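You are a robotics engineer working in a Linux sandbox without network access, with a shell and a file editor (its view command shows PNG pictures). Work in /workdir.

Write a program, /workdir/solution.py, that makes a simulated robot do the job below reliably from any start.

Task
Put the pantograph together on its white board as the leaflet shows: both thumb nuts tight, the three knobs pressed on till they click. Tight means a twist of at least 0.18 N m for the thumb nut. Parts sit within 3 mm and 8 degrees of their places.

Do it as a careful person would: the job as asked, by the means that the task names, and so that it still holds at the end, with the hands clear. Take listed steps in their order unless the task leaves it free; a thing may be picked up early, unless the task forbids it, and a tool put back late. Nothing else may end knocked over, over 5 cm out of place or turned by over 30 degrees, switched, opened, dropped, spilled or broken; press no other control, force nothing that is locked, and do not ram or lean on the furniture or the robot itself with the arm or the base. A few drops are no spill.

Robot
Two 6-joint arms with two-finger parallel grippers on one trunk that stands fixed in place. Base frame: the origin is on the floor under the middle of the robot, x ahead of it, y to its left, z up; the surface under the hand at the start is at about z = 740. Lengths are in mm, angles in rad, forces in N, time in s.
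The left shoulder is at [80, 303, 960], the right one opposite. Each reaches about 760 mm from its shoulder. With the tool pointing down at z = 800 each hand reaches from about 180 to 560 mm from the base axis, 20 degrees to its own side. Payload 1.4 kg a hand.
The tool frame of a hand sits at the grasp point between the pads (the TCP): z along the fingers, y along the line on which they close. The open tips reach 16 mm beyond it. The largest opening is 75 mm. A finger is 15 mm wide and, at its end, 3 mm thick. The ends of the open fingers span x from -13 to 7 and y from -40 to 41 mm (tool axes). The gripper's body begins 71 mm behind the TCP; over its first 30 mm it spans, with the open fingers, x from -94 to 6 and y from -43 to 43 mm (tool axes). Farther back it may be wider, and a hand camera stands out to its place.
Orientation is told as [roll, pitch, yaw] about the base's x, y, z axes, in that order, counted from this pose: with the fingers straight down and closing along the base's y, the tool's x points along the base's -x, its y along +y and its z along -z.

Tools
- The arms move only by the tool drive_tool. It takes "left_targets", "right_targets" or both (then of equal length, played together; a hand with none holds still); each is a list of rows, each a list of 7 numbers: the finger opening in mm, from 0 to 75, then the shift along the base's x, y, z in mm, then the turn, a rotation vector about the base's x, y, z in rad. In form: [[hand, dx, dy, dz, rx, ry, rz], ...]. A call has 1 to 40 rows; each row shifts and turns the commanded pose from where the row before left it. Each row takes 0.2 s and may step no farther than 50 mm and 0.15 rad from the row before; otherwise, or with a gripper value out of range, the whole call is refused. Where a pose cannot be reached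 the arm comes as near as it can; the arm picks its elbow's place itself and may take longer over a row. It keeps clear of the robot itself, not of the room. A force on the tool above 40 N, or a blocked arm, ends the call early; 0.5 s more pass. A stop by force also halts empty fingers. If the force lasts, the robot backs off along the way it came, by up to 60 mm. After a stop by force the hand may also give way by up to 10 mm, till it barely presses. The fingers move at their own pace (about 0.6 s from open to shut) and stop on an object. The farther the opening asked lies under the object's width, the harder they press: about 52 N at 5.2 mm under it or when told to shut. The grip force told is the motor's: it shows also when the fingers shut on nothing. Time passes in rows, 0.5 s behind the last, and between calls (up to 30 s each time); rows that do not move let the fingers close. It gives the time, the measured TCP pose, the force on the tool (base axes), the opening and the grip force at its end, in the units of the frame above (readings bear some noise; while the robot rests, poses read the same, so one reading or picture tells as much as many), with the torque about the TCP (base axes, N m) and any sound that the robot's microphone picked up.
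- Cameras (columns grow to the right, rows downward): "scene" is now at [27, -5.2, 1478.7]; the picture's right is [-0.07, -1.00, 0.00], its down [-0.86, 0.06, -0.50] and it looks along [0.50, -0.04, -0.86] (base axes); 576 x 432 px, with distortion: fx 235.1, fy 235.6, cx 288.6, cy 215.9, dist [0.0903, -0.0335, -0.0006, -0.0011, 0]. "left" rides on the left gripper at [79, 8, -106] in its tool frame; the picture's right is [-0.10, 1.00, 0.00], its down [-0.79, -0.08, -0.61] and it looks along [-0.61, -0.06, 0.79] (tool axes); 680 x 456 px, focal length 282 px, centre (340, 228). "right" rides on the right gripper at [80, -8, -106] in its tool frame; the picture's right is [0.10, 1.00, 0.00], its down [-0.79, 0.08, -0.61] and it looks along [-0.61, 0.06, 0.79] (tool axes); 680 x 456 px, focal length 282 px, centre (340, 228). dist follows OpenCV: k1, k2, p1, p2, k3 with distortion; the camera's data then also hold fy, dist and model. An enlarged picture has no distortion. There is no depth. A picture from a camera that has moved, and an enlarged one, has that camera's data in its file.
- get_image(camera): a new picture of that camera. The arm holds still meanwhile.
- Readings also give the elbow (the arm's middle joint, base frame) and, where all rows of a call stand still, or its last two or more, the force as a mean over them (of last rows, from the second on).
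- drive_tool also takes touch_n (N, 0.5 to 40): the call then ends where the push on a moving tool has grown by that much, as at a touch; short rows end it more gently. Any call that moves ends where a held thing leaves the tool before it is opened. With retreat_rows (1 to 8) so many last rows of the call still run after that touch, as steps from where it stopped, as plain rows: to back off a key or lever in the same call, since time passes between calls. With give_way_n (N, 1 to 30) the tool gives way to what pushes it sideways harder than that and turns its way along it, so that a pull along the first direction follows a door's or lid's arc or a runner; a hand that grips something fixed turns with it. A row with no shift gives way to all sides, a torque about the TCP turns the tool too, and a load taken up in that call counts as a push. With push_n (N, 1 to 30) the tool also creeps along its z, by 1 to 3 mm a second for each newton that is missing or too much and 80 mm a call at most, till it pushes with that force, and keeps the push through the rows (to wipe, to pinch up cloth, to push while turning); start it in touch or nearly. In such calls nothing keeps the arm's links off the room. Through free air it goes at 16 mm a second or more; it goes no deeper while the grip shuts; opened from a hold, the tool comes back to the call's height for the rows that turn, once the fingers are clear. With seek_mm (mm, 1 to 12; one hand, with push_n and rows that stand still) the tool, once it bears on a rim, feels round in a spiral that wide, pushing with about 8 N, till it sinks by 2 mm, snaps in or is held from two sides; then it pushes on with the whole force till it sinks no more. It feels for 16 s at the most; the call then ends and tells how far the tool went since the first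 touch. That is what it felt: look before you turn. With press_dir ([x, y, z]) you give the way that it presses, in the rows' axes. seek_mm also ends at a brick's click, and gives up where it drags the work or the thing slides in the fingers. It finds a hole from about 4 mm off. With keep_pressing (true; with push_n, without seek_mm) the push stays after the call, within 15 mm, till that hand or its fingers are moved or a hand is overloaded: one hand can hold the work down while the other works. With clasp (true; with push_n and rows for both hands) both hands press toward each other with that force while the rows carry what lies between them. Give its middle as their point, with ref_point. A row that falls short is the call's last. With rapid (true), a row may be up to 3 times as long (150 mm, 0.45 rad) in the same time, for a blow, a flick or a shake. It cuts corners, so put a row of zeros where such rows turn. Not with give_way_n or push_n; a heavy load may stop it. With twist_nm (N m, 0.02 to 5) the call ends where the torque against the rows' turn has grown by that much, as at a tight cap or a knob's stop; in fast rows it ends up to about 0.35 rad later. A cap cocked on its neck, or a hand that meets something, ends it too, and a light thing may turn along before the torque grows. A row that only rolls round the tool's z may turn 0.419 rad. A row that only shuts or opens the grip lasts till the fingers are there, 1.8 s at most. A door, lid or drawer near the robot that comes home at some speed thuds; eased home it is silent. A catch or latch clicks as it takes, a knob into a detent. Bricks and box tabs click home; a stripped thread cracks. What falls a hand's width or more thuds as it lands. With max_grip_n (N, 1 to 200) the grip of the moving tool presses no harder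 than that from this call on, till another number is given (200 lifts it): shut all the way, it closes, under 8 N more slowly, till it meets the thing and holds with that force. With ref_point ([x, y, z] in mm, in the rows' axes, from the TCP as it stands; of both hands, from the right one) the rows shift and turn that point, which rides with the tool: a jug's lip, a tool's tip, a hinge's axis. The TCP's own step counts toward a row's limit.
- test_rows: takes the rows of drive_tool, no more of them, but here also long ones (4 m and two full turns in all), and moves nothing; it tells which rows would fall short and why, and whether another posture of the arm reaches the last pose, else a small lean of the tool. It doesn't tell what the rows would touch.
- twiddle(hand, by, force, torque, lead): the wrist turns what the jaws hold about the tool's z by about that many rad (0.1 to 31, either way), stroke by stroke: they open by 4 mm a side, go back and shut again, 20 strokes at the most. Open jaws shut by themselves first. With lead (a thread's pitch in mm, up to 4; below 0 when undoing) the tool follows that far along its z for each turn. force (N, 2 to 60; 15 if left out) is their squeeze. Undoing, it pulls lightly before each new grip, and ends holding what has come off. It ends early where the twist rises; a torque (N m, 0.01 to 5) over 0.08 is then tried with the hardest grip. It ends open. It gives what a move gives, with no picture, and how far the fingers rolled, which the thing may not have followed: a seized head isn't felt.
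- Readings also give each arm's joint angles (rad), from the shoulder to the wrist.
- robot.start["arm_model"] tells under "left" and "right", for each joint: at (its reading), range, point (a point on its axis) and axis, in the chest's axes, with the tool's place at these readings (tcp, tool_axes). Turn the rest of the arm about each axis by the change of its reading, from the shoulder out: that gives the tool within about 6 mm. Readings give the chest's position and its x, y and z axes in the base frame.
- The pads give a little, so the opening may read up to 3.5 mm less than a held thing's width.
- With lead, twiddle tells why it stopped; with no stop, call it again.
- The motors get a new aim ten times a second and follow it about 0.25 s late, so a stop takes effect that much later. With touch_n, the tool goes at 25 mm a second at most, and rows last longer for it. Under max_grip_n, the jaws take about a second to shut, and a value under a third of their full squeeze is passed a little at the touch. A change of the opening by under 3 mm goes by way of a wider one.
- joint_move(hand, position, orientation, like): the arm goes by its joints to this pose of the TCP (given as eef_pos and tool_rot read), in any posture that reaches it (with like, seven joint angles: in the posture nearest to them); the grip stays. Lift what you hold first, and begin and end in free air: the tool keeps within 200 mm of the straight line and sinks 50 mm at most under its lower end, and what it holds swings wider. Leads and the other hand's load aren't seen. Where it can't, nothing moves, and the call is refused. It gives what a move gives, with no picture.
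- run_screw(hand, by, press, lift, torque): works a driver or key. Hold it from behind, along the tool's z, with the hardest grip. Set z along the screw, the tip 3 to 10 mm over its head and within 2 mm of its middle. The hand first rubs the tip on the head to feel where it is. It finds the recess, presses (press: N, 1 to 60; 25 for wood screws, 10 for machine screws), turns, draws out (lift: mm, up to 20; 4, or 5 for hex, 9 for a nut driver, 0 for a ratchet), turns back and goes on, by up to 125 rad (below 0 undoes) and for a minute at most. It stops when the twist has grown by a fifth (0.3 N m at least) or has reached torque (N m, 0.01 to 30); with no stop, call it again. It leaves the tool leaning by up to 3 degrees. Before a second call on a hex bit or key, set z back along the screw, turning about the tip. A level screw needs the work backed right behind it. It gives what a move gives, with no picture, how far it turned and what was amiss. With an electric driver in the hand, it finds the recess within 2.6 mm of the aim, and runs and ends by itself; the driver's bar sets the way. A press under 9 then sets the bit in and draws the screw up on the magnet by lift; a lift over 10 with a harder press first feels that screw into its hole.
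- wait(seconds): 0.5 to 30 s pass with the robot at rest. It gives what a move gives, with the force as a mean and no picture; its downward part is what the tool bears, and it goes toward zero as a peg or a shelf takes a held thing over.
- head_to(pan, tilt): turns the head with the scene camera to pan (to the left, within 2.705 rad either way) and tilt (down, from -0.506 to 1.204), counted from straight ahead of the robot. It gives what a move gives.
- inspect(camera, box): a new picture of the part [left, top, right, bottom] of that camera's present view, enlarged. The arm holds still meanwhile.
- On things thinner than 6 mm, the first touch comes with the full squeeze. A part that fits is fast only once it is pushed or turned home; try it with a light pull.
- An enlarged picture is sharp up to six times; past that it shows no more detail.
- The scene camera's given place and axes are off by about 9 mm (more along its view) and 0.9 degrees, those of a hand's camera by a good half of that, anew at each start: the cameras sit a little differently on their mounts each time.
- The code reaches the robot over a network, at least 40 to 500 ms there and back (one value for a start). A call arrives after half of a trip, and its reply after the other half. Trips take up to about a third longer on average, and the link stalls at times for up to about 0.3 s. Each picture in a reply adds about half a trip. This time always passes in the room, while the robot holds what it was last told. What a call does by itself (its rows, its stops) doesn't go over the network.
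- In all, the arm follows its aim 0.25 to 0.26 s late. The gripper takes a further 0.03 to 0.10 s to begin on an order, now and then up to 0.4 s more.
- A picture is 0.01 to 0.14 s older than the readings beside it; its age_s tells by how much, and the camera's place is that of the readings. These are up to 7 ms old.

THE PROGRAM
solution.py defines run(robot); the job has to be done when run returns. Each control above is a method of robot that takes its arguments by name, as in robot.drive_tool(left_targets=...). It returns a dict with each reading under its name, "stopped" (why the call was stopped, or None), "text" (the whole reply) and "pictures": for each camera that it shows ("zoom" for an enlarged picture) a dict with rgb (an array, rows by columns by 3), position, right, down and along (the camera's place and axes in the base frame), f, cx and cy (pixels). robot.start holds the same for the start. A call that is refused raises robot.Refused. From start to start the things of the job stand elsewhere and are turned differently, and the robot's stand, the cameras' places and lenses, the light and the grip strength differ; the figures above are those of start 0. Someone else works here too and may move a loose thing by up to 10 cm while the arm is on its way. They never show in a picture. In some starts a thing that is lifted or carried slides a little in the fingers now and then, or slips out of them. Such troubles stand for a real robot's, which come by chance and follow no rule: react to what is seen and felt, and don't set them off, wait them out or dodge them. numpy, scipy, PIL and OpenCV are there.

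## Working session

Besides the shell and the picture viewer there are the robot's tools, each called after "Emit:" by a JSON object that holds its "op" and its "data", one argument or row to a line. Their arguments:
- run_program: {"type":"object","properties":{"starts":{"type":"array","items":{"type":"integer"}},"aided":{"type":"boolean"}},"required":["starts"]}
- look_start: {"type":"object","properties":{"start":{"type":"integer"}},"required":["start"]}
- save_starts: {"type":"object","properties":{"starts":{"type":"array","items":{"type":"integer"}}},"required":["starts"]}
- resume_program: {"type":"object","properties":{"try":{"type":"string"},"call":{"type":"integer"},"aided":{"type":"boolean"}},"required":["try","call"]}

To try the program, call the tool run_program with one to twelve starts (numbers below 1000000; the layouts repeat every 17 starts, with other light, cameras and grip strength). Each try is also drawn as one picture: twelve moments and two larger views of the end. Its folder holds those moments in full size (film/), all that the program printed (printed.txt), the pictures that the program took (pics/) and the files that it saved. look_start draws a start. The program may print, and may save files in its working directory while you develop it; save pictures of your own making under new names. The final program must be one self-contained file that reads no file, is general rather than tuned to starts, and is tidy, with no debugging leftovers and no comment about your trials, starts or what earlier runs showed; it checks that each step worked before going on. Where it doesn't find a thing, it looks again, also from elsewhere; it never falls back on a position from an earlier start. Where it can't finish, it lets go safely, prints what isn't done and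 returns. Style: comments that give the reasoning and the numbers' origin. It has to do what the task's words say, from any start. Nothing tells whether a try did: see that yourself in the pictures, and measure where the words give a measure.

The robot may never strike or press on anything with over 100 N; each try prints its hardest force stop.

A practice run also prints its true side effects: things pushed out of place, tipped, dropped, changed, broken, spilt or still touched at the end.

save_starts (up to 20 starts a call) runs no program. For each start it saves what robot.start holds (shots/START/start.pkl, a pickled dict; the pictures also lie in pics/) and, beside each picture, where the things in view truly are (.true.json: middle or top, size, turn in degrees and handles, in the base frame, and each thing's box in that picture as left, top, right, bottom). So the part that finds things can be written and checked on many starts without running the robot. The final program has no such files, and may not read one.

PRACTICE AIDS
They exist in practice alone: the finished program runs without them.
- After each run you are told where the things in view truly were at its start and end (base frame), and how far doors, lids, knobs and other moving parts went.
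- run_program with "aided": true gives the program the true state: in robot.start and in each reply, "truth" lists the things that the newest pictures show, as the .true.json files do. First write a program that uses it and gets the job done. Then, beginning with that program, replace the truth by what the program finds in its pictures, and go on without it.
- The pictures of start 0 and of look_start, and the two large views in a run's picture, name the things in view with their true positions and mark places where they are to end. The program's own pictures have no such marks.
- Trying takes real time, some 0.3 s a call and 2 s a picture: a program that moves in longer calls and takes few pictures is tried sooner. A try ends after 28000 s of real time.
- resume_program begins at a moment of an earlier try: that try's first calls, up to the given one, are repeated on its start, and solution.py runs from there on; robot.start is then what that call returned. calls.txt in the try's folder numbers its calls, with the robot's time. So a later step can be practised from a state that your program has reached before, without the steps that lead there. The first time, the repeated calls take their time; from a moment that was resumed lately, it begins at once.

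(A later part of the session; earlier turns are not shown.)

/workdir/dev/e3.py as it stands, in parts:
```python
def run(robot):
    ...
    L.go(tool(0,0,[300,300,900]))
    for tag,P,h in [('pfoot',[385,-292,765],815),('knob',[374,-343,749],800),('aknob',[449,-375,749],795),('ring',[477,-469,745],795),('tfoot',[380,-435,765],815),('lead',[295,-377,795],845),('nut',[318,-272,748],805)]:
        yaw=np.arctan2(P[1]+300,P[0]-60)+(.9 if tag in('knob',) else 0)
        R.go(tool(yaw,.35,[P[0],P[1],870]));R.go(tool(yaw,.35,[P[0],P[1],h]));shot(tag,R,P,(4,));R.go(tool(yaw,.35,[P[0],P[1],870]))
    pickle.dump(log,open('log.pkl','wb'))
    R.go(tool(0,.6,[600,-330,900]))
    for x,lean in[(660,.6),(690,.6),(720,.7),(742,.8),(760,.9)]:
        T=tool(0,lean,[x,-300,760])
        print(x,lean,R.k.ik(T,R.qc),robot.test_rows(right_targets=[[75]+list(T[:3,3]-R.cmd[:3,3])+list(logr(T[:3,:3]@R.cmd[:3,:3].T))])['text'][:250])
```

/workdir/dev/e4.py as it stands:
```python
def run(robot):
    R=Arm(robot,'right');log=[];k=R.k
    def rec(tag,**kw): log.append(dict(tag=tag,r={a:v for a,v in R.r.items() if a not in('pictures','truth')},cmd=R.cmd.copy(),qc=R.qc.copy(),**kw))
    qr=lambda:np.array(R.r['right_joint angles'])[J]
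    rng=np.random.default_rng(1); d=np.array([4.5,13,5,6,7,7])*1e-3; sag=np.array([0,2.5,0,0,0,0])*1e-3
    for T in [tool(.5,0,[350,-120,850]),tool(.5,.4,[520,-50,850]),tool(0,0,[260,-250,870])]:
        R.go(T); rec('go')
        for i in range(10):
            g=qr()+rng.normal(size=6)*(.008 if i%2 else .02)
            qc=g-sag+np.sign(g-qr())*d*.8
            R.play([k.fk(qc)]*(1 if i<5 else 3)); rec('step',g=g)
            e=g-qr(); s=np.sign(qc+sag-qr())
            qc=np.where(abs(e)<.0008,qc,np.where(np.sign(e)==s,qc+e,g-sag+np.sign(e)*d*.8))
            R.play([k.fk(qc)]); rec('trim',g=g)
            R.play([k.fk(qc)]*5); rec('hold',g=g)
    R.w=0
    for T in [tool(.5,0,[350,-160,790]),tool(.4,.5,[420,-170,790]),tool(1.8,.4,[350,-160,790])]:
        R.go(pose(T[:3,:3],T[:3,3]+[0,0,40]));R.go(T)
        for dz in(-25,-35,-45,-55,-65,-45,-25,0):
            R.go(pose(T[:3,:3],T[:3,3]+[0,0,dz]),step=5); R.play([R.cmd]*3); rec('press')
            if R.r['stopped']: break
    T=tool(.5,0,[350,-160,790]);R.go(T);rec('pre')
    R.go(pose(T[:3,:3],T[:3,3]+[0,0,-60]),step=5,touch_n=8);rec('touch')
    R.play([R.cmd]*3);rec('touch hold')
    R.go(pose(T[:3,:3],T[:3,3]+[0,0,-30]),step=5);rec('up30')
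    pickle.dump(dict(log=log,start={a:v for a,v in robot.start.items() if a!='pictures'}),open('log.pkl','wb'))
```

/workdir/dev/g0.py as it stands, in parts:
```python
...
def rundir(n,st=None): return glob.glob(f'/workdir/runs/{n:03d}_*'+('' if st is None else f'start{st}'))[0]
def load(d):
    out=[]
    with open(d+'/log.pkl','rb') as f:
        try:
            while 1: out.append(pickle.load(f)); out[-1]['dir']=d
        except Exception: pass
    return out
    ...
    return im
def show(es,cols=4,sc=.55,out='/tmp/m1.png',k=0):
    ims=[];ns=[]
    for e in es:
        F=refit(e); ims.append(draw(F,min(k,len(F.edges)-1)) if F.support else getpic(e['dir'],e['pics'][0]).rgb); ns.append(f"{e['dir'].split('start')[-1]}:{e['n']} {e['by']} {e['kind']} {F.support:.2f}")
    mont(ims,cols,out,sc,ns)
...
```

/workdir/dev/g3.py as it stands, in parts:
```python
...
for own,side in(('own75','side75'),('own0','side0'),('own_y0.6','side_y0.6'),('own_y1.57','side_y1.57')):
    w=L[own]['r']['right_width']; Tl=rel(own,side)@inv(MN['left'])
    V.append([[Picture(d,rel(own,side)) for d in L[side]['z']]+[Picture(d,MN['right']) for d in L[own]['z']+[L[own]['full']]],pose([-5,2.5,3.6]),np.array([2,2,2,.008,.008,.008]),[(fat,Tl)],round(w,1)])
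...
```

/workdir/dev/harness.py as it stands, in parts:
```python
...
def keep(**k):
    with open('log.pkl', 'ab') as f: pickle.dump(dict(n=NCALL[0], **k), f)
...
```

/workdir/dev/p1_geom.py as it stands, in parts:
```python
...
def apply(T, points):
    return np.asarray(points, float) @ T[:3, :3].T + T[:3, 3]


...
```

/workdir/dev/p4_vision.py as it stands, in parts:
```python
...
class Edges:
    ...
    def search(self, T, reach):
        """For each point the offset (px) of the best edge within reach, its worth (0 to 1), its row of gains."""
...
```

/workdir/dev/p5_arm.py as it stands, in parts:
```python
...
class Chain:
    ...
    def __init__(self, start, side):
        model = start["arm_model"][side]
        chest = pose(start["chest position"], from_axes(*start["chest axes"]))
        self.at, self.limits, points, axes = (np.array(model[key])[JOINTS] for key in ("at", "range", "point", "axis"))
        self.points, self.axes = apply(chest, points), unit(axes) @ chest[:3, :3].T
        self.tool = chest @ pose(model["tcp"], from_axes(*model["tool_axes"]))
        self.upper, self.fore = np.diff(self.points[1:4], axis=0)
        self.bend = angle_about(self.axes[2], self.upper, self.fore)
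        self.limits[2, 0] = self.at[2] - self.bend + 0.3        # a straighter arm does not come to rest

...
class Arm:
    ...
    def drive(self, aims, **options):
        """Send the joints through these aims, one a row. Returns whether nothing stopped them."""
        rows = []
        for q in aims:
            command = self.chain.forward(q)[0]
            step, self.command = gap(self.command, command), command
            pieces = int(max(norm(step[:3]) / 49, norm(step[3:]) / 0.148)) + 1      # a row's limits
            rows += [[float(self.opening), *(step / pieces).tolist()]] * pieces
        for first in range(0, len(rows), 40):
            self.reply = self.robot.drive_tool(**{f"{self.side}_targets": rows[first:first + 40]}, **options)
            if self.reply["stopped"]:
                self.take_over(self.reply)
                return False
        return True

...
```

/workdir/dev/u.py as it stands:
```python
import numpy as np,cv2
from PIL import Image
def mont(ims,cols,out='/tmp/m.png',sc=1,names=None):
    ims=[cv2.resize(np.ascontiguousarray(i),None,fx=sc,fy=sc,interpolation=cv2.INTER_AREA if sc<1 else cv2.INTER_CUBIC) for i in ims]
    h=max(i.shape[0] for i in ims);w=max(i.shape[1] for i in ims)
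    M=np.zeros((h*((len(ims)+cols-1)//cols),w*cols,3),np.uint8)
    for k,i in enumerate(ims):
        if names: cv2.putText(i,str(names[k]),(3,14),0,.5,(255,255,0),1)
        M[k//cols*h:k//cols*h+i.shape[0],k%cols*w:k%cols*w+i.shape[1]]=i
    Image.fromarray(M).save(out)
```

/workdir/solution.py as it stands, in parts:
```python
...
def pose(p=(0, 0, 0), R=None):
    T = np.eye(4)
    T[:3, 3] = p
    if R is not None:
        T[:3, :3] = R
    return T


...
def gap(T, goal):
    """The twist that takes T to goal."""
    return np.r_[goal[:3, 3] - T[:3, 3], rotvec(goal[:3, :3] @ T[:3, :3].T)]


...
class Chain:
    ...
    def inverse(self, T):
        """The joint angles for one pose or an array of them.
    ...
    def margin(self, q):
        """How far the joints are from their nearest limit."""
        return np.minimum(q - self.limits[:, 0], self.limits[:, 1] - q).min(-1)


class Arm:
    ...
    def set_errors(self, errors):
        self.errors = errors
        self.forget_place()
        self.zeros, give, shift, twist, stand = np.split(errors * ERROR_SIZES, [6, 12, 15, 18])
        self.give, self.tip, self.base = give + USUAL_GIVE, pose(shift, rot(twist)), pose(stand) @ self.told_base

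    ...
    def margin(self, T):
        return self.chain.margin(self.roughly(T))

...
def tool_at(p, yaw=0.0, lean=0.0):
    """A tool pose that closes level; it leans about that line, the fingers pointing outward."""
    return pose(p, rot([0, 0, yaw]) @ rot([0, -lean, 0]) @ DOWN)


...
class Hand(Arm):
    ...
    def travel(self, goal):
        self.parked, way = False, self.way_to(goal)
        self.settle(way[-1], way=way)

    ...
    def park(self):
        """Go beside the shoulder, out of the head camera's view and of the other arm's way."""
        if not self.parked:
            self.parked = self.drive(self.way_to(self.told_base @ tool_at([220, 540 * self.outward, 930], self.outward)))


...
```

```bash
cd /workdir/runs; tail -n 42 011_start12/log.txt | grep -v '^ ' | cut -c1-170; echo; cat 011_start14/log.txt | grep -v '^ ' | cut -c1-170
```

```text
[94 190s] sight threaded foot 0.94 452 [ 0.3  0.7  1.1 -7.9  5.5  3.6] [0.1 0.1 0.2]
[99 198s] at grasp [ 1.1 -0.2 -0.2 -1.7 -5.   1.9]
[100 199s] width 6.8 51.4
[104 209s] measure True 0.97 325 [ 0.9  0.  -0.1 -2.1 29.  -9.7] [0.1 0.1 0.2 3.  3.8 4.6] 6.8
[108 220s] aside [-0.6  0.1 -2.7  4.2 -2.4 -0.1]
[113 227s] entered [-0.8 -0.6  4.3 -3.9  1.   1.8] [-0.5 -0.6  0.2]
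[114 228s] down [-1.3 -0.9  1.3 -3.6  2.6  0.2] [1.4 0.1 1.4]
[119 233s] check threaded foot 0.93 320 [  0.6   0.7  -1.4 -12.1  17.    4.2] [0.2 0.1 0.3 2.4 3.1 7.1]
[119 233s] STATE 2
[119 233s] PLAN threaded foot right [ -25. -272.  -14.] [  6.4 -77.8   0. ] 0.22 [ 2.3 -0.3] [1.7 0.2]
[122 240s] sight threaded foot 0.93 456 [ 0.9 -0.7 -1.4 -8.7  4.4 -4.2] [0.1 0.1 0.3]
[125 245s] sight threaded foot 0.94 454 [-0.8 -0.2 -0.  -7.4  4.6 -1.6] [0.1 0.1 0.2]
[130 253s] at grasp [-0.8 -0.7  0.7 -1.6 -5.3 -1.3]
[131 254s] width 6.8 51.6
[133 260s] STOP stopped in row 16 (right hand): the held thing left the tool; the commanded pose is now the measured one
[133 260s] Traceback (most recent call last):
<run_path>.Trouble: the right arm met something: stopped in row 16 (right hand): the held thing left the tool; the commanded pose is now the measured one

[133 260s] real 261.7503824234009 cpu 6.185232703

[6 10s] [360. -50. 754.] [347 -60 754]
[20 10s] leaflet 0.5055555555555555 [214.2  52.6 -14. ] 0.0841303057572399
[33 60s] left 6 [ 0.7 -0.5  0.1  0.3  0.8  0.8  0.  -0.3 -0.2 -0.5  0.1  0.   0.6  0.1 -0.2 -0.1 -0.6 -0.1  1.2  0.6  0.2]
[47 114s] right 6 [-0.6 -0.1 -0.4 -0.1 -0.4 -0.3  0.   0.1 -0.3 -0.4  0.1  0.   0.8  0.1 -0.1 -0.4 -0.4 -0.1  0.6  0.6  0.2]
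[47 114s] STATE 0
[47 114s] PLAN pivot foot right [-101. -256.  -14.] [100.8   0.    0. ] 0.22 [2.7 0.3] [ 1.4 -0.3]
[50 120s] sight pivot foot 0.92 440 [ 1.  -3.4 -0.  -3.5  7.1  1.9] [0.1 0.1 0.3]
[56 135s] sight pivot foot 0.9 444 [-1.   1.  -0.7 -2.9  5.4  8.5] [0.1 0.1 0.2]
[61 144s] at grasp [ 0.3 -0.4  0.9 -0.7 -4.8  1.5]
[62 145s] width 6.4 59.8
[69 160s] measure True 0.9 311 [-0.4  0.2  0.1  7.9 18.6 14.7] [0.1 0.1 0.2 4.1 4.3 5. ] 6.4
[74 175s] aside [ 0.2  0.5  1.   2.8 -3.7 -2.3]
[79 181s] entered [-1.  -1.2  4.6 -2.3  6.7  1.7] [ 0.1 -0.4  0.4]
[80 183s] down [ 0.2 -0.2  1.5 -2.4  3.2  2.3] [-0.8 -0.6  0. ]
[85 188s] check pivot foot 0.84 309 [ -0.    0.2  -1.9 -25.4  22.8  -3.8] [ 0.2  0.2  0.3  3.7  3.3 10.4]
[85 188s] STATE 1
[85 188s] PLAN threaded foot right [  17. -417.  -14.] [ 6.4 77.8  0. ] 0.22 [ 2.  -0.1] [1.5 0.1]
[88 196s] sight threaded foot 0.82 456 [-3.7 -5.8 -3.3 -6.9  6.2 -6.2] [0.2 0.1 0.3]
[91 200s] sight threaded foot 0.85 452 [ 0.2  0.4  0.1 -7.4  5.4 -2.8] [0.1 0.1 0.2]
[96 209s] at grasp [-1.7  0.3  0.7 -0.3 -0.1 -1.4]
[97 210s] width 6.4 60.0
[102 222s] measure True 0.97 326 [ -0.2   0.2   0.   -2.   23.3 -11.4] [0.1 0.1 0.2 3.  3.1 4.9] 6.4
[107 236s] aside [ 0.5  0.1 -0.   0.2 -3.5 -0.4]
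[114 245s] entered [-0.   0.   7.6  0.1  1.3 -2.1] [-0.7 -2.1  1.9]
[114 245s] down [-0.   0.   2.   0.1  1.3 -2.1] [-0.7 -2.1  1.9]
[119 250s] check threaded foot 0.89 324 [ -0.1  -0.1  -1.2 -11.4  14.3   0.4] [0.2 0.2 0.3 2.5 2.8 7.5]
[119 250s] STATE 2
[119 250s] PLAN threaded foot right [ -94. -442.  -14.] [  6.4 -77.8   0. ] 0.22 [ 2.4 -0.2] [2.1 0.2]
[122 258s] sight threaded foot 0.88 462 [-4.7 -7.  -1.7 -7.7  9.7 -9.4] [0.2 0.1 0.3]
[125 263s] sight threaded foot 0.86 458 [-0.1  0.1 -0.1 -9.1  8.  -0.5] [0.1 0.1 0.2]
[130 271s] at grasp [-0.6 -0.1 -0.8 -1.3 -0.3 -2.3]
[131 273s] width 6.6 59.9
[135 283s] measure True 0.95 319 [-0.4  0.2 -0.1 -1.5 28.7 -3.8] [0.1 0.1 0.2 2.5 4.1 4. ] 6.6
[138 291s] aside [-0.2  0.2 -0.8 -1.1 -0.9  3. ]
[144 298s] entered [-0.9 -0.3  5.2 -1.3  2.1  0.6] [-0.3 -0.4 -0.5]
[144 298s] down [-0.9 -0.3 -0.4 -1.3  2.1  0.6] [-0.3 -0.4 -0.5]
[149 303s] check threaded foot 0.92 328 [ 1.   0.2 -1.5 -6.1 17.1 -1.7] [0.3 0.1 0.3 1.8 3.  5.6]
[149 303s] STATE 3
[149 303s] PLAN pivot foot right [-150. -388.  -14.] [-88.   0.   0.] 0.22 [ 2.7 -0. ] [2.2 0. ]
[152 307s] sight pivot foot 0.92 452 [-4.8 -2.4  0.2  0.8 10.3 -0.6] [0.1 0.2 0.3]
[158 311s] sight pivot foot 0.92 452 [ 0.2 -0.4  0.5  0.8 10.3 -0.7] [0.  0.2 0.2]
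[164 318s] at grasp [ -59.4 -111.   -73.5   18.1   17.8 -388.3]
[165 319s] width 0.0 45.9
[165 319s] Traceback (most recent call last):
<run_path>.Trouble: the fingers closed to 0.0 mm on the pivot foot

[165 319s] real 319.19507932662964 cpu 7.228165147
```

```bash
cd /workdir/dev; cat > a.py <<'E'
from g0 import *
np.set_printoptions(precision=2)
L=load(rundir(11,14))
for e in L:
    if e['what']=='call' and 149<=e['n']<=165 and e['name']=='drive_tool':
        r=e['r']; print(e['n'],len(e['args']['right_targets']),r['t'],r['right_eef_pos'],r['right_joint angles'],r['text'][:330].replace('\n',' | '))
print(L[0]['start']['arm_model']['right']['range'])
L=load(rundir(11,12))
for e in L:
    if e['what']=='call' and 131<=e['n']<=165 and e['name']=='drive_tool':
        r=e['r']; print(e['n'],len(e['args']['right_targets']),r['t'],r['right_eef_pos'],r['right_width'])
print(r['text']); print(r.keys())
E
python3 a.py
```

```text
150 32 306.7 [253.9, -338.5, 852.4] [-0.176, -0.218, 0.0, 2.532, 0.595, 1.651, 0.218] t: 306.7 | left_eef_pos: [208.5, 534.4, 931.4] | left_tool_rot: [-0.049, -0.024, 0.96] | left_wrist_force: [-0.4, -0.3, -1.0] | left_moment: [0.02, 0.0, -0.01] | left_width: 75.0 | left_finger_force: 0.1 | left_joint angles: [-1.026, 0.185, 0.0, 1.813, 1.122, 1.52, -0.065] | left_elbow: [96.0, 359.2, 1220.1] | right_eef_pos: [253.9, -338.5, 852.4
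153 25 308.2 [253.8, -338.5, 852.3] [-0.176, -0.218, 0.0, 2.532, 0.595, 1.653, 0.218] t: 308.2 | left_eef_pos: [208.4, 534.4, 931.4] | left_tool_rot: [-0.049, -0.024, 0.96] | left_wrist_force: [0.9, -0.3, 0.2] | left_moment: [0.01, 0.03, 0.02] | left_width: 75.0 | left_finger_force: 0.0 | left_joint angles: [-1.026, 0.185, 0.0, 1.813, 1.122, 1.52, -0.065] | left_elbow: [95.8, 359.0, 1219.1] | right_eef_pos: [253.8, -338.5, 852.3] | 
154 15 309.0 [253.7, -338.5, 852.3] [-0.176, -0.218, 0.0, 2.532, 0.595, 1.653, 0.218] t: 309.0 | left_eef_pos: [208.4, 534.4, 931.4] | left_tool_rot: [-0.049, -0.024, 0.96] | left_wrist_force: [0.5, -0.3, 0.6] | left_moment: [0.01, -0.01, -0.02] | left_width: 75.0 | left_finger_force: 0.0 | left_joint angles: [-1.026, 0.185, 0.0, 1.813, 1.122, 1.52, -0.065] | left_elbow: [95.8, 359.0, 1219.1] | right_eef_pos: [253.7, -338.5, 852.3
155 15 309.9 [253.7, -338.5, 852.3] [-0.176, -0.218, 0.0, 2.532, 0.595, 1.653, 0.218] t: 309.9 | left_eef_pos: [208.4, 534.4, 931.4] | left_tool_rot: [-0.049, -0.024, 0.96] | left_wrist_force: [0.6, 0.0, -1.1] | left_moment: [0.0, -0.01, 0.0] | left_width: 75.0 | left_finger_force: 0.0 | left_joint angles: [-1.026, 0.185, 0.0, 1.813, 1.122, 1.52, -0.065] | left_elbow: [95.8, 359.0, 1219.1] | right_eef_pos: [253.7, -338.5, 852.3] | r
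156 15 310.8 [253.6, -338.5, 852.2] [-0.176, -0.218, 0.0, 2.532, 0.595, 1.653, 0.218] t: 310.8 | left_eef_pos: [208.4, 534.4, 931.4] | left_tool_rot: [-0.049, -0.024, 0.96] | left_wrist_force: [-0.2, -0.6, -0.6] | left_moment: [-0.02, -0.01, 0.0] | left_width: 75.0 | left_finger_force: 0.0 | left_joint angles: [-1.026, 0.185, 0.0, 1.813, 1.122, 1.52, -0.065] | left_elbow: [95.8, 359.0, 1219.1] | right_eef_pos: [253.6, -338.5, 852.
159 25 312.2 [253.5, -338.5, 852.2] [-0.176, -0.22, 0.0, 2.532, 0.595, 1.653, 0.218] t: 312.2 | left_eef_pos: [208.4, 534.4, 931.4] | left_tool_rot: [-0.049, -0.024, 0.96] | left_wrist_force: [-0.3, -0.9, -0.3] | left_moment: [-0.03, -0.03, -0.01] | left_width: 75.0 | left_finger_force: 0.2 | left_joint angles: [-1.026, 0.185, 0.0, 1.813, 1.122, 1.52, -0.065] | left_elbow: [95.8, 359.0, 1219.1] | right_eef_pos: [253.5, -338.5, 85
160 15 313.0 [253.5, -338.5, 852.2] [-0.176, -0.22, 0.0, 2.534, 0.595, 1.653, 0.218] t: 313.0 | left_eef_pos: [208.4, 534.4, 931.4] | left_tool_rot: [-0.049, -0.024, 0.96] | left_wrist_force: [-0.4, -0.8, -0.7] | left_moment: [0.01, 0.01, -0.01] | left_width: 75.0 | left_finger_force: 0.1 | left_joint angles: [-1.026, 0.185, 0.0, 1.813, 1.122, 1.52, -0.065] | left_elbow: [95.8, 359.0, 1219.1] | right_eef_pos: [253.5, -338.5, 852.
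161 15 313.9 [253.4, -338.5, 852.2] [-0.176, -0.22, 0.0, 2.534, 0.595, 1.653, 0.218] t: 313.9 | left_eef_pos: [208.4, 534.4, 931.4] | left_tool_rot: [-0.049, -0.024, 0.96] | left_wrist_force: [-0.6, 0.0, 0.6] | left_moment: [-0.01, -0.02, -0.04] | left_width: 75.0 | left_finger_force: 0.1 | left_joint angles: [-1.026, 0.185, 0.0, 1.813, 1.122, 1.52, -0.065] | left_elbow: [95.8, 359.0, 1219.1] | right_eef_pos: [253.4, -338.5, 852.
162 15 314.7 [253.4, -338.5, 852.1] [-0.176, -0.22, 0.0, 2.534, 0.595, 1.653, 0.218] t: 314.7 | left_eef_pos: [208.4, 534.4, 931.4] | left_tool_rot: [-0.049, -0.024, 0.96] | left_wrist_force: [-1.0, 0.2, 0.2] | left_moment: [0.0, 0.0, -0.01] | left_width: 75.0 | left_finger_force: 0.0 | left_joint angles: [-1.026, 0.185, 0.0, 1.813, 1.122, 1.52, -0.065] | left_elbow: [95.8, 359.0, 1219.1] | right_eef_pos: [253.4, -338.5, 852.1] | r
163 7 315.6 [253.0, -338.5, 851.8] [-0.176, -0.22, 0.0, 2.534, 0.595, 1.653, 0.218] t: 315.6 | left_eef_pos: [208.4, 534.4, 931.4] | left_tool_rot: [-0.049, -0.024, 0.96] | left_wrist_force: [-0.5, -0.1, 1.0] | left_moment: [0.02, 0.0, 0.0] | left_width: 75.0 | left_finger_force: 0.0 | left_joint angles: [-1.026, 0.185, 0.0, 1.813, 1.122, 1.52, -0.065] | left_elbow: [95.8, 359.0, 1219.1] | right_eef_pos: [253.0, -338.5, 851.8] | r
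164 7 317.7 [252.7, -338.3, 851.6] [-0.176, -0.22, 0.0, 2.534, 0.595, 1.653, 0.218] t: 317.7 | left_eef_pos: [208.4, 534.4, 931.4] | left_tool_rot: [-0.049, -0.024, 0.96] | left_wrist_force: [0.0, 0.1, 0.5] | left_moment: [0.01, 0.02, 0.02] | left_width: 75.0 | left_finger_force: 0.0 | left_joint angles: [-1.026, 0.185, 0.0, 1.813, 1.122, 1.52, -0.065] | left_elbow: [95.8, 359.0, 1219.1] | right_eef_pos: [252.7, -338.3, 851.6] | r
165 2 319.0 [252.5, -338.2, 851.6] [-0.175, -0.22, 0.0, 2.534, 0.595, 1.653, 0.218] t: 319.0 | left_eef_pos: [208.4, 534.4, 931.4] | left_tool_rot: [-0.049, -0.024, 0.96] | left_wrist_force: [0.5, -0.3, -1.1] | left_mean force: [-0.26, -0.48, -0.15] | left_moment: [0.0, -0.02, 0.02] | left_width: 75.0 | left_finger_force: 0.1 | left_joint angles: [-1.026, 0.185, 0.0, 1.813, 1.122, 1.52, -0.065] | left_elbow: [95.8, 359.0, 1219.1
[[-2.58309, 3.01942], [-1.53589, 2.05949], [0.0, 0.0], [0.03491, 3.05433], [-1.53589, 1.53589], [0.03491, 3.10669], [-2.05949, 2.05949]]
131 2 254.2 [321.3, -234.7, 775.7] 6.8
132 6 256.1 [320.5, -234.4, 796.2] 6.8
133 31 259.8 [358.2, -39.6, 858.5] 0.0
t: 259.8
left_eef_pos: [210.0, 535.3, 932.2]
left_tool_rot: [0.042, -0.012, 0.979]
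left_wrist_force: [0.2, -0.2, 0.8]
left_moment: [-0.03, 0.0, 0.0]
left_width: 75.1
left_finger_force: 0.0
left_joint angles: [-0.979, 0.199, 0.0, 1.796, 1.134, 1.613, 0.0]
left_elbow: [100.2, 360.0, 1219.1]
right_eef_pos: [358.2, -39.6, 858.5]
right_tool_rot: [0.012, -0.216, 0.519]
right_wrist_force: [-0.4, -0.2, -0.4]
right_moment: [0.01, -0.01, 0.03]
right_width: 0.0
right_finger_force: 38.8
right_joint angles: [0.709, 0.517, 0.0, 1.646, 0.764, 1.599, 0.185]
right_elbow: [174.0, -201.9, 1189.9]
right joints allow a turn about the tool's z of: [1.92, -2.269]
chest position: [-0.1, 0.0, 959.9]
chest axes: [[1.0, 0.0, 0.0], [0.0, 1.0, 0.0], [0.0, 0.0, 1.0]]
head pan, tilt: [0.002, 1.052]
stopped in row 16 (right hand): the held thing left the tool; the commanded pose is now the measured one
dict_keys(['stopped', 'text', 't', 'left_eef_pos', 'left_tool_rot', 'left_wrist_force', 'left_moment', 'left_width', 'left_finger_force', 'left_joint angles', 'left_elbow', 'right_eef_pos', 'right_tool_rot', 'right_wrist_force', 'right_moment', 'right_width', 'right_finger_force', 'right_joint angles', 'right_elbow', "right joints allow a turn about the tool's z of", 'chest position', 'chest axes', 'head pan, tilt', 'stopped in row 16 (right hand)', 'truth', 'pictures'])
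```

View /workdir/runs/011_start0/film.png

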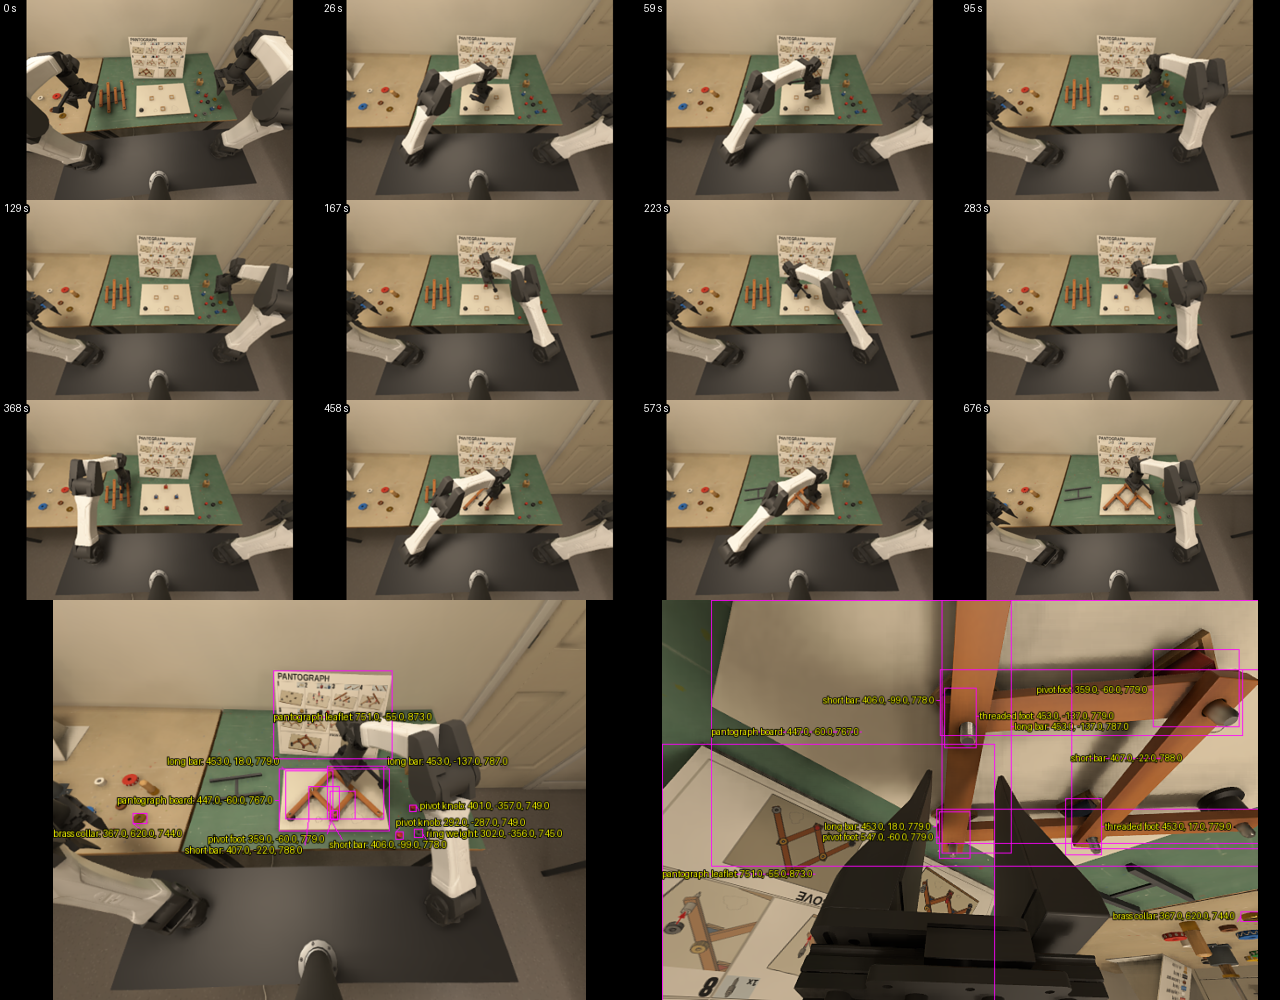

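```bash
cd /workdir/dev; cat > a.py <<'E'
from g0 import *
np.set_printoptions(precision=2)
for st in (0,1,12,14):
  L=load(rundir(11,st))
  for e in L:
    if e['what']=='call' and e['name']=='drive_tool':
        r=e['r']; t=r['text'].split('head pan, tilt')[1].split('\n')[1:]
        if t and e['n']<154: print(st,e['n'],t,r['right_joint angles'],r['right_eef_pos'])
print([k for k in r.keys()][18:])
for e in L:
    if e['what']=='call' and e['n']==150: print(np.array(e['args']['right_targets'])); print(list(e['r'].keys())[18:])
    if e['what']=='call' and 47<=e['n']<=63 and e['name']=='drive_tool': print(e['n'],e['r']['right_joint angles'],e['r']['right_eef_pos'])
E
python3 a.py | cut -c1-600
```

```text
12 133 ['stopped in row 16 (right hand): the held thing left the tool; the commanded pose is now the measured one'] [0.709, 0.517, 0.0, 1.646, 0.764, 1.599, 0.185] [358.2, -39.6, 858.5]
['right_finger_force', 'right_joint angles', 'right_elbow', "right joints allow a turn about the tool's z of", 'chest position', 'chest axes', 'head pan, tilt', 'truth', 'pictures']
48 [0.106, -0.216, 0.0, 2.52, 0.628, 1.627, 0.255] [252.3, -277.4, 854.2]
51 [-0.024, -0.124, 0.0, 2.63, 0.442, 1.651, 0.284] [245.5, -305.8, 815.7]
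52 [-0.065, -0.127, 0.0, 2.635, 0.436, 1.66, 0.305] [245.1, -313.3, 815.5]
53 [-0.077, -0.133, 0.0, 2.639, 0.436, 1.662, 0.307] [244.5, -316.2, 815.6]
54 [-0.086, -0.131, 0.0, 2.641, 0.438, 1.663, 0.311] [243.5, -317.6, 815.2]
57 [-0.082, -0.077, 0.0, 2.672, 0.346, 1.663, 0.311] [244.2, -317.0, 800.7]
58 [-0.084, -0.009, 0.0, 2.702, 0.255, 1.663, 0.311] [242.0, -317.0, 784.9]
59 [-0.084, 0.01, 0.0, 2.704, 0.234, 1.663, 0.311] [243.4, -317.2, 781.4]
60 [-0.084, 0.023, 0.0, 2.705, 0.218, 1.663, 0.309] [244.2, -317.6, 779.4]
61 [-0.082, 0.03, 0.0, 2.712, 0.206, 1.663, 0.311] [242.9, -316.9, 777.2]
62 [-0.084, 0.03, 0.0, 2.712, 0.206, 1.663, 0.311] [242.7, -317.2, 777.1]
63 [-0.084, -0.07, 0.0, 2.684, 0.328, 1.663, 0.311] [242.2, -317.3, 797.3]
[[ 24.    -2.48  -1.4    8.95  -0.01   0.01   0.  ]
 [ 24.    -0.26  -0.15  14.77  -0.     0.    -0.  ]
 [ 24.    -1.73  -3.32  -0.06  -0.     0.    -0.01]
 [ 24.    -5.11  -9.82  -0.17  -0.     0.    -0.04]
 [ 24.    -8.28 -15.88  -0.26  -0.     0.    -0.06]
 [ 24.   -11.12 -21.25  -0.34  -0.     0.    -0.08]
 [ 24.   -13.5  -25.68  -0.38  -0.     0.    -0.1 ]
 [ 24.   -15.33 -28.96  -0.39  -0.     0.    -0.11]
 [ 24.   -16.52 -30.94  -0.36   0.     0.    -0.12]
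 [ 24.   -16.98 -31.52  -0.3    0.     0.    -0.12]
 [ 24.   -16.67 -30.68  -0.21   0.     0.    -0.12]
 [ 24.   -15.57 -28.51  -0.11   0.     0.    -0.11]
 [ 24.   -13.74 -25.15  -0.03   0.     0.    -0.1 ]
 [ 24.   -11.31 -20.75   0.03   0.     0.    -0.08]
 [ 24.    -8.41 -15.49   0.05   0.     0.    -0.06]
 [ 24.    -5.18  -9.57   0.04   0.     0.    -0.04]
 [ 24.    -1.75  -3.24   0.02   0.     0.    -0.01]
 [ 24.     0.    -0.    -0.    -0.    -0.    -0.  ]
 [ 24.     2.36  -0.23   0.46   0.01   0.03  -0.01]
 [ 24.    -4.44   0.43  -0.98  -0.02  -0.06   0.01]
 [ 24.     4.07  -0.39   0.92   0.02   0.05  -0.01]
 [ 24.    -3.73   0.36  -0.83  -0.01  -0.05   0.01]
 [ 24.     3.36  -0.33   0.76   0.01   0.04  -0.01]
 [ 24.    -3.02   0.29  -0.67  -0.01  -0.04   0.01]
 [ 24.     2.66  -0.26   0.6    0.01   0.03  -0.01]
 [ 24.    -2.31   0.22  -0.51  -0.01  -0.03   0.01]
 [ 24.     1.95  -0.19   0.44   0.01   0.03  -0.  ]
 [ 24.    -1.6    0.16  -0.35  -0.01  -0.02   0.  ]
 [ 24.     1.24  -0.12   0.28   0.     0.02  -0.  ]
 [ 24.    -0.89   0.09  -0.2   -0.    -0.01   0.  ]
 [ 24.     0.53  -0.05   0.12   0.     0.01  -0.  ]
 [ 24.    -0.18   0.02  -0.04  -0.    -0.     0.  ]]
['right_elbow', 'right hand out of reach, approached as far as the arm can', "right joints allow a turn about the tool's z of", 'chest position', 'chest axes', 'head pan, tilt', 'truth', 'pictures']
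```

```bash
cd /workdir/dev; cat > a.py <<'E'
from g0 import *
np.set_printoptions(precision=2)
for st in (0,1,12,14):
  L=load(rundir(11,st))
  for e in L:
    if e['what']=='call' and e['name']=='drive_tool':
        r=e['r']; t=[l for l in r['text'].split('\n') if 'reach' in l]
        if t and e['n']<154: print(st,e['n'],t,r['right_joint angles'],r['right_eef_pos'],r['stopped'])
E
python3 a.py | cut -c1-700; ls ../runs/011_start14/film
```

```text
14 48 ["right hand out of reach, approached as far as the arm can: row 20 (row 20: the arm would meet the robot's body; short by 7.0 mm and 0.052 rad)"] [0.106, -0.216, 0.0, 2.52, 0.628, 1.627, 0.255] [252.3, -277.4, 854.2] None
14 64 ["right hand out of reach, approached as far as the arm can: row 3 (row 3: the arm would meet the robot's body; short by 24.0 mm and 0.0 rad)"] [-0.084, -0.208, 0.0, 2.601, 0.555, 1.663, 0.309] [241.1, -317.3, 835.4] None
14 150 ["right hand out of reach, approached as far as the arm can: row 12 (row 12: the arm would meet the robot's body; short by 32.0 mm and 0.105 rad)"] [-0.176, -0.218, 0.0, 2.532, 0.595, 1.651, 0.218] [253.9, -338.5, 852.4] None
14 153 ["right hand out of reach, approached as far as the arm can: row 1 (row 1: the arm would meet the robot's body; short by 8.0 mm and 0.017 rad)"] [-0.176, -0.218, 0.0, 2.532, 0.595, 1.653, 0.218] [253.8, -338.5, 852.3] None
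00_0s.png
01_22s.png
02_48s.png
03_69s.png
04_93s.png
05_114s.png
06_140s.png
07_168s.png
08_200s.png
09_238s.png
10_287s.png
11_319s.png
```

View /workdir/runs/011_start14/film.png

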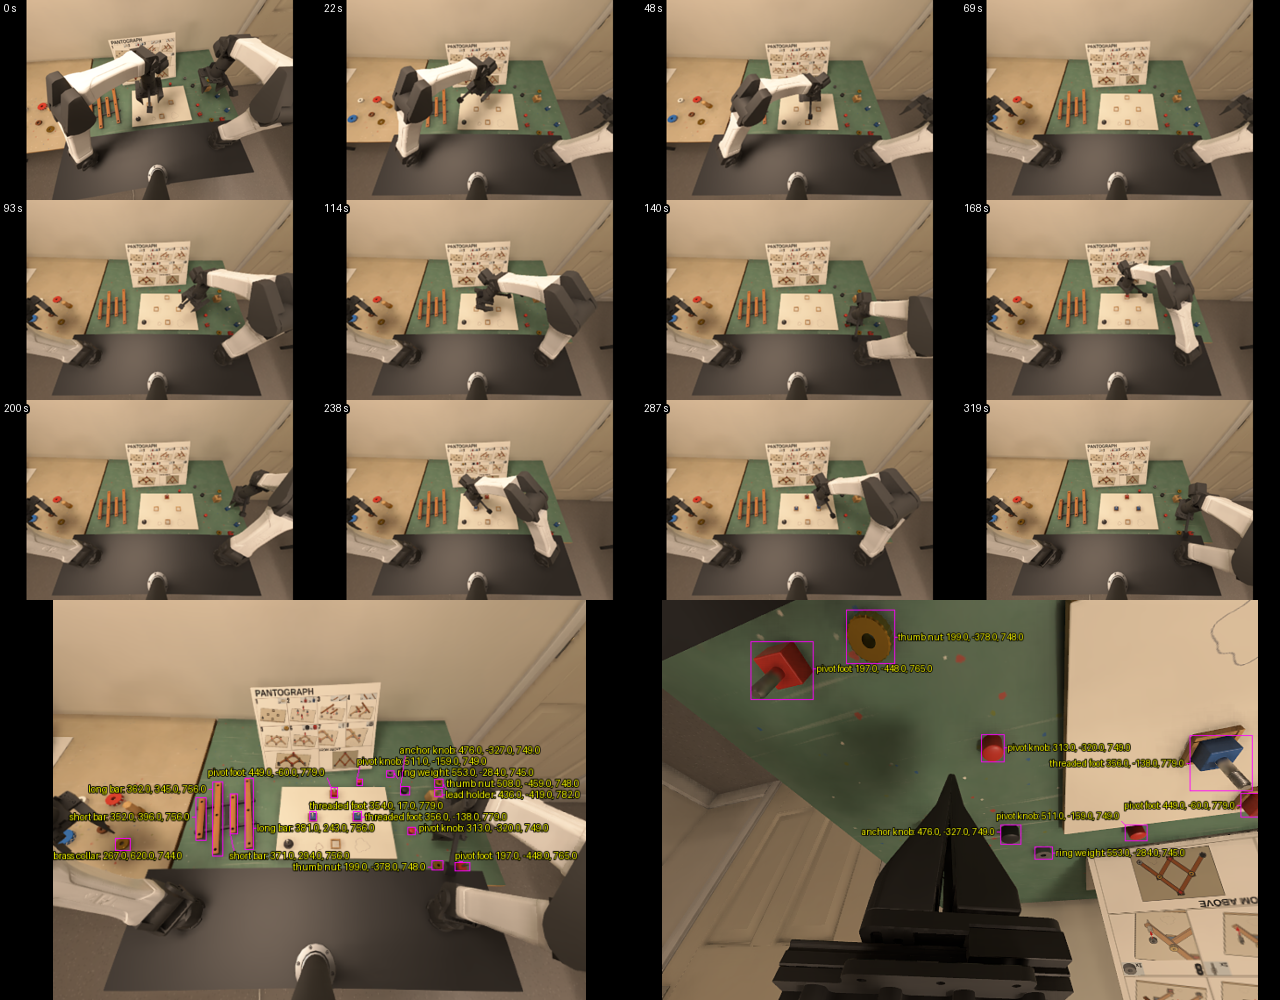

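```bash
cd /workdir/dev; cat > e8.py <<'E'
def run(robot):
    h=Hand(robot,'right',[]); h.told_base=pose([-400,0,-754]); h.set_errors(h.errors)
    l=Hand(robot,'left',[]); l.told_base=pose([-400,0,-754]); l.set_errors(l.errors); l.park()
    h.travel(tool_at([-20,-300,90],0,.2))
    rng=np.random.default_rng(int(abs(robot.start['left_eef_pos'][0])*10))
    for k in range(220):
        y=rng.uniform(-560,-60); z=rng.uniform(755,880); lean=rng.uniform(-.25,.5); yaw=rng.uniform(-1.7,1.7)
        A=tool_at([360,y,z],yaw,lean); B=tool_at([130,y,z],yaw,lean)
        if min(h.chain.margin(h.chain.inverse(A)),h.chain.margin(h.chain.inverse(tool_at([220,y,z],yaw,lean))))<0.05: continue
        rows=[[40,*gap(h.command,A)]]+[[40,*(gap(A,B)/23)]]*23
        r=robot.test_rows(right_targets=[[float(v) for v in x] for x in rows])
        keep(what='t',y=y,z=z,lean=lean,yaw=yaw,text=r['text'])
E
cat p[1-9]_*.py e8.py harness.py > ../solution.py
```

```text
(no output)
```

Emit:
{"op": "run_program", "data": {
  "starts": [14,12],
  "aided": true
}}

```text
start 14: the program ran to its end; ended at 41 s after 201 calls; force stops 0; side effects: none; picture: runs/012_start14/film.png
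truly, at the start (base frame, mm): threaded foot middle [364.0, -477.0, 765.0], turned 25.0 degrees; threaded foot middle [253.0, -502.0, 765.0], turned 130.0 degrees; pivot foot middle [246.0, -316.0, 765.0], turned 107.0 degrees; pivot foot middle [197.0, -448.0, 765.0], turned -5.0 degrees; long bar middle [381.0, 243.0, 756.0], turned 11.0 degrees; short bar middle [371.0, 294.0, 756.0], turned 11.0 degrees; long bar middle [362.0, 345.0, 756.0], turned 11.0 degrees; short bar middle [352.0, 396.0, 756.0], turned 11.0 degrees; lead holder middle [436.0, -419.0, 782.0], turned -84.0 degrees; ring weight middle [553.0, -284.0, 745.0], turned 82.0 degrees; thumb nut middle [199.0, -378.0, 748.0], turned 65.0 degrees; thumb nut middle [508.0, -459.0, 748.0], turned -53.0 degrees; pivot knob middle [511.0, -159.0, 749.0], turned -172.0 degrees; pivot knob middle [313.0, -320.0, 749.0], turned -21.0 degrees; anchor knob middle [476.0, -327.0, 749.0], turned 106.0 degrees; pantograph board middle [347.0, -60.0, 767.0], turned -90.0 degrees
truly, at the end (base frame, mm): threaded foot middle [364.0, -477.0, 765.0], turned 25.0 degrees; threaded foot middle [253.0, -502.0, 765.0], turned 130.0 degrees; pivot foot middle [246.0, -316.0, 765.0], turned 107.0 degrees; pivot foot middle [197.0, -448.0, 765.0], turned -5.0 degrees; long bar middle [381.0, 243.0, 756.0], turned 11.0 degrees; short bar middle [371.0, 294.0, 756.0], turned 11.0 degrees; long bar middle [362.0, 345.0, 756.0], turned 11.0 degrees; short bar middle [352.0, 396.0, 756.0], turned 11.0 degrees; lead holder middle [436.0, -419.0, 782.0], turned -84.0 degrees; ring weight middle [553.0, -284.0, 745.0], turned 82.0 degrees; thumb nut middle [199.0, -378.0, 748.0], turned 65.0 degrees; thumb nut middle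 [508.0, -459.0, 748.0], turned -53.0 degrees; pivot knob middle [511.0, -159.0, 749.0], turned -172.0 degrees; pivot knob middle [313.0, -320.0, 749.0], turned -21.0 degrees; anchor knob middle [476.0, -327.0, 749.0], turned 106.0 degrees; holder block middle [436.0, -419.0, 762.0], turned -84.0 degrees

start 12: the program ran to its end; ended at 36 s after 210 calls; force stops 0; side effects: none; picture: runs/012_start12/film.png
truly, at the start (base frame, mm): threaded foot middle [322.0, -232.0, 765.0], turned -176.0 degrees; threaded foot middle [404.0, -215.0, 765.0], turned -87.0 degrees; pivot foot middle [503.0, -212.0, 765.0], turned -124.0 degrees; pivot foot middle [407.0, -259.0, 765.0], turned -105.0 degrees; long bar middle [335.0, 313.0, 756.0], turned -21.0 degrees; short bar middle [354.0, 361.0, 756.0], turned -21.0 degrees; long bar middle [372.0, 410.0, 756.0], turned -21.0 degrees; short bar middle [390.0, 459.0, 756.0], turned -21.0 degrees; lead holder middle [412.0, -351.0, 782.0], turned -120.0 degrees; ring weight middle [422.0, -417.0, 745.0], turned 100.0 degrees; thumb nut middle [227.0, -409.0, 748.0], turned 41.0 degrees; thumb nut middle [348.0, -406.0, 748.0], turned 70.0 degrees; pivot knob middle [281.0, -235.0, 749.0], turned -59.0 degrees; pivot knob middle [204.0, -252.0, 749.0], turned -124.0 degrees; anchor knob middle [242.0, -349.0, 749.0], turned -41.0 degrees; pantograph board middle [347.0, 40.0, 767.0], turned -90.0 degrees
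truly, at the end (base frame, mm): threaded foot middle [322.0, -232.0, 765.0], turned -176.0 degrees; threaded foot middle [404.0, -215.0, 765.0], turned -87.0 degrees; pivot foot middle [503.0, -212.0, 765.0], turned -124.0 degrees; pivot foot middle [407.0, -259.0, 765.0], turned -105.0 degrees; long bar middle [335.0, 313.0, 756.0], turned -21.0 degrees; short bar middle [354.0, 361.0, 756.0], turned -21.0 degrees; long bar middle [372.0, 410.0, 756.0], turned -21.0 degrees; short bar middle [390.0, 459.0, 756.0], turned -21.0 degrees; lead holder middle [412.0, -351.0, 782.0], turned -120.0 degrees; ring weight middle [422.0, -417.0, 745.0], turned 100.0 degrees; thumb nut middle [227.0, -409.0, 748.0], turned 41.0 degrees; thumb nut middle [348.0, -406.0, 748.0], turned 70.0 degrees; pivot knob middle [281.0, -235.0, 749.0], turned -59.0 degrees; pivot knob middle [204.0, -252.0, 749.0], turned -124.0 degrees; anchor knob middle [242.0, -349.0, 749.0], turned -41.0 degrees; holder block middle [412.0, -351.0, 762.0], turned -120.0 degrees
```

```bash
cd /workdir/dev; cat > a.py <<'E'
from g0 import *
import re,collections
np.set_printoptions(precision=2)
L=load(rundir(12,14))+load(rundir(12,12))
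T=[e for e in L if e['what']=='t']
for e in T[:4]: print({k:round(e[k],2) for k in('y','z','lean','yaw')},e['text'][:420])
print(collections.Counter(re.sub(r'[\d.\-]+','N',e['text'])[:130] for e in T))
E
python3 a.py | cut -c1-2500
```

```text
{'y': -262.95, 'z': 813.51, 'lean': 0.45, 'yaw': 1.53} right hand would fall short: row 15, 16, 17, 18, 19, 20, 21, 22, 23, 24 (row 15: the arm would meet the robot's body; short by 6.0 mm and 0.0 rad; no clear posture reaches the last pose from here)
{'y': -249.31, 'z': 854.19, 'lean': 0.15, 'yaw': -1.34} right hand would fall short: row 17, 18, 19, 20, 21, 22, 23, 24 (row 17: the arm would meet the robot's body; short by 7.0 mm and 0.0 rad; no clear posture reaches the last pose from here)
{'y': -329.97, 'z': 824.7, 'lean': 0.38, 'yaw': 0.29} right hand would fall short: row 17, 18, 19, 20, 21, 22, 23, 24 (row 17: the arm would meet the robot's body; short by 8.0 mm and 0.0 rad; no clear posture reaches the last pose from here)
{'y': -129.4, 'z': 834.2, 'lean': 0.48, 'yaw': -0.9} right hand would fall short: row 16, 17, 18, 19, 20, 21, 22, 23, 24 (row 16: the arm would meet the robot's body; short by 6.0 mm and 0.0 rad; no clear posture reaches the last pose from here)
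Counter({"right hand would fall short: row N, N, N, N, N, N, N, N, N, N (row N: the arm would meet the robot's body; short by N mm and N rad": 65, "right hand would fall short: row N, N, N, N, N, N, N, N, N (row N: the arm would meet the robot's body; short by N mm and N rad; n": 65, 'every row is in reach': 57, "right hand would fall short: row N, N, N, N, N, N, N, N (row N: the arm would meet the robot's body; short by N mm and N rad; no c": 55, "right hand would fall short: row N, N, N, N, N, N, N (row N: the arm would meet the robot's body; short by N mm and N rad; no clea": 38, "right hand would fall short: row N, N, N, N, N (row N: the arm would meet the robot's body; short by N mm and N rad; no clear post": 31, "right hand would fall short: row N, N, N, N, N, N (row N: the arm would meet the robot's body; short by N mm and N rad; no clear p": 30, "right hand would fall short: row N, N, N, N, N, N, N, N, N, N, N (row N: the arm would meet the robot's body; short by N mm and N ": 9, "right hand would fall short: row N, N, N (row N: the arm would meet the robot's body; short by N mm and N rad; no clear posture re": 8, "right hand would fall short: row N, N, N, N, N, N, N, N, N, N, N, N, N, N, N, N, N (row N: the arm would meet the robot's body; sh": 6, "right hand would fall short: row N, N, N, N (row N: the arm would meet the robot's body; short by N mm and N rad; no clear posture": 6, "right hand would fall short: row N, N, N, N, N, N, N, N, N, N, N, N, N, N (row N: the arm would meet the robot's body; short by N ": 6, "right hand would fall short: row N, N (row N: the arm would meet the robot's body; short by N mm and N rad; no clear posture reach": 6, "right hand would fall short: row N, N, N, N, N, N, N, N, N, N, N, N (row N: the arm would meet the robot's body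; short by N mm and": 5, "right hand would fall short: row N, N, N, N, N, N, N, N, N, N, N, N, N, N, N (row N: the arm would meet the robot's body; short by": 5, "right hand would fall short: row N, N, N, N, N, N, N, N, N, N, N, N, N (row N: the arm would meet the robot's body; short by N mm ": 4, "right hand would fall short: row N, N, N, N, N, N, N, N, N, N, N, N, N, N, N, N, N, N (row N: the arm would meet the robot's body;": 4, "right hand would fall short: row N (row N: the arm would meet the robot's body; short by N mm and N rad; no clear posture reaches ": 2, "right hand would fall short: row N, N, N, N, N, N, N, N, N, N, N, N, N, N, N, N (row N: the arm would meet the robot's body; s
```

```bash
cd /workdir/dev; cat > body.py <<'E'
from g0 import *
import re
L=load(rundir(12,14))+load(rundir(12,12))
D=[]
for e in L:
    if e['what']!='t': continue
    m=re.search(r'\(row (\d+): ([^;]*); short by ([\d.]+)',e['text'])
    if m and 'body' not in m[2]: print(m[2]); continue
    x=360-(int(m[1])-1)*10+float(m[3]) if m else 125
    D.append((x,e['y'],e['z'],e['yaw'],e['lean']))
D=np.array(D)
E
cat > a.py <<'E'
from body import *
ims=[]
for pt in ([80,-8,-106],[-44,0,-130],[0,0,0]):
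  for ax in (1,2):
    im=np.full((600,500,3),255,np.uint8)
    for x in range(0,400,50): cv2.line(im,(int(x*1.2)+20,0),(int(x*1.2)+20,600),(220,220,220)); cv2.putText(im,str(x),(int(x*1.2)+10,590),0,.35,(0,0,0))
    for v in (range(-600,0,50) if ax==1 else range(750,1050,25)):
        w=int(-v if ax==1 else (1040-v)*2); cv2.line(im,(0,w),(500,w),(220,220,220)); cv2.putText(im,str(v),(460,w),0,.35,(0,0,0))
    for d in D:
        p=apply(tool_at(d[:3],d[3],d[4]),pt); a=min(abs(d[3])/1.7,1)
        cv2.circle(im,(int(p[0]*1.2)+20,int(-p[1] if ax==1 else (1040-p[2])*2)),3,(0,200,0) if d[0]==125 else (int(255*a),0,int(255*(1-a))),-1)
    ims.append(im)
mont(ims[::2]+ims[1::2],3,'/tmp/m1.png',.85)
E
python3 a.py
```

```text
joint 6 at its end (1 is at the shoulder)
joint 6 at its end (1 is at the shoulder)
```

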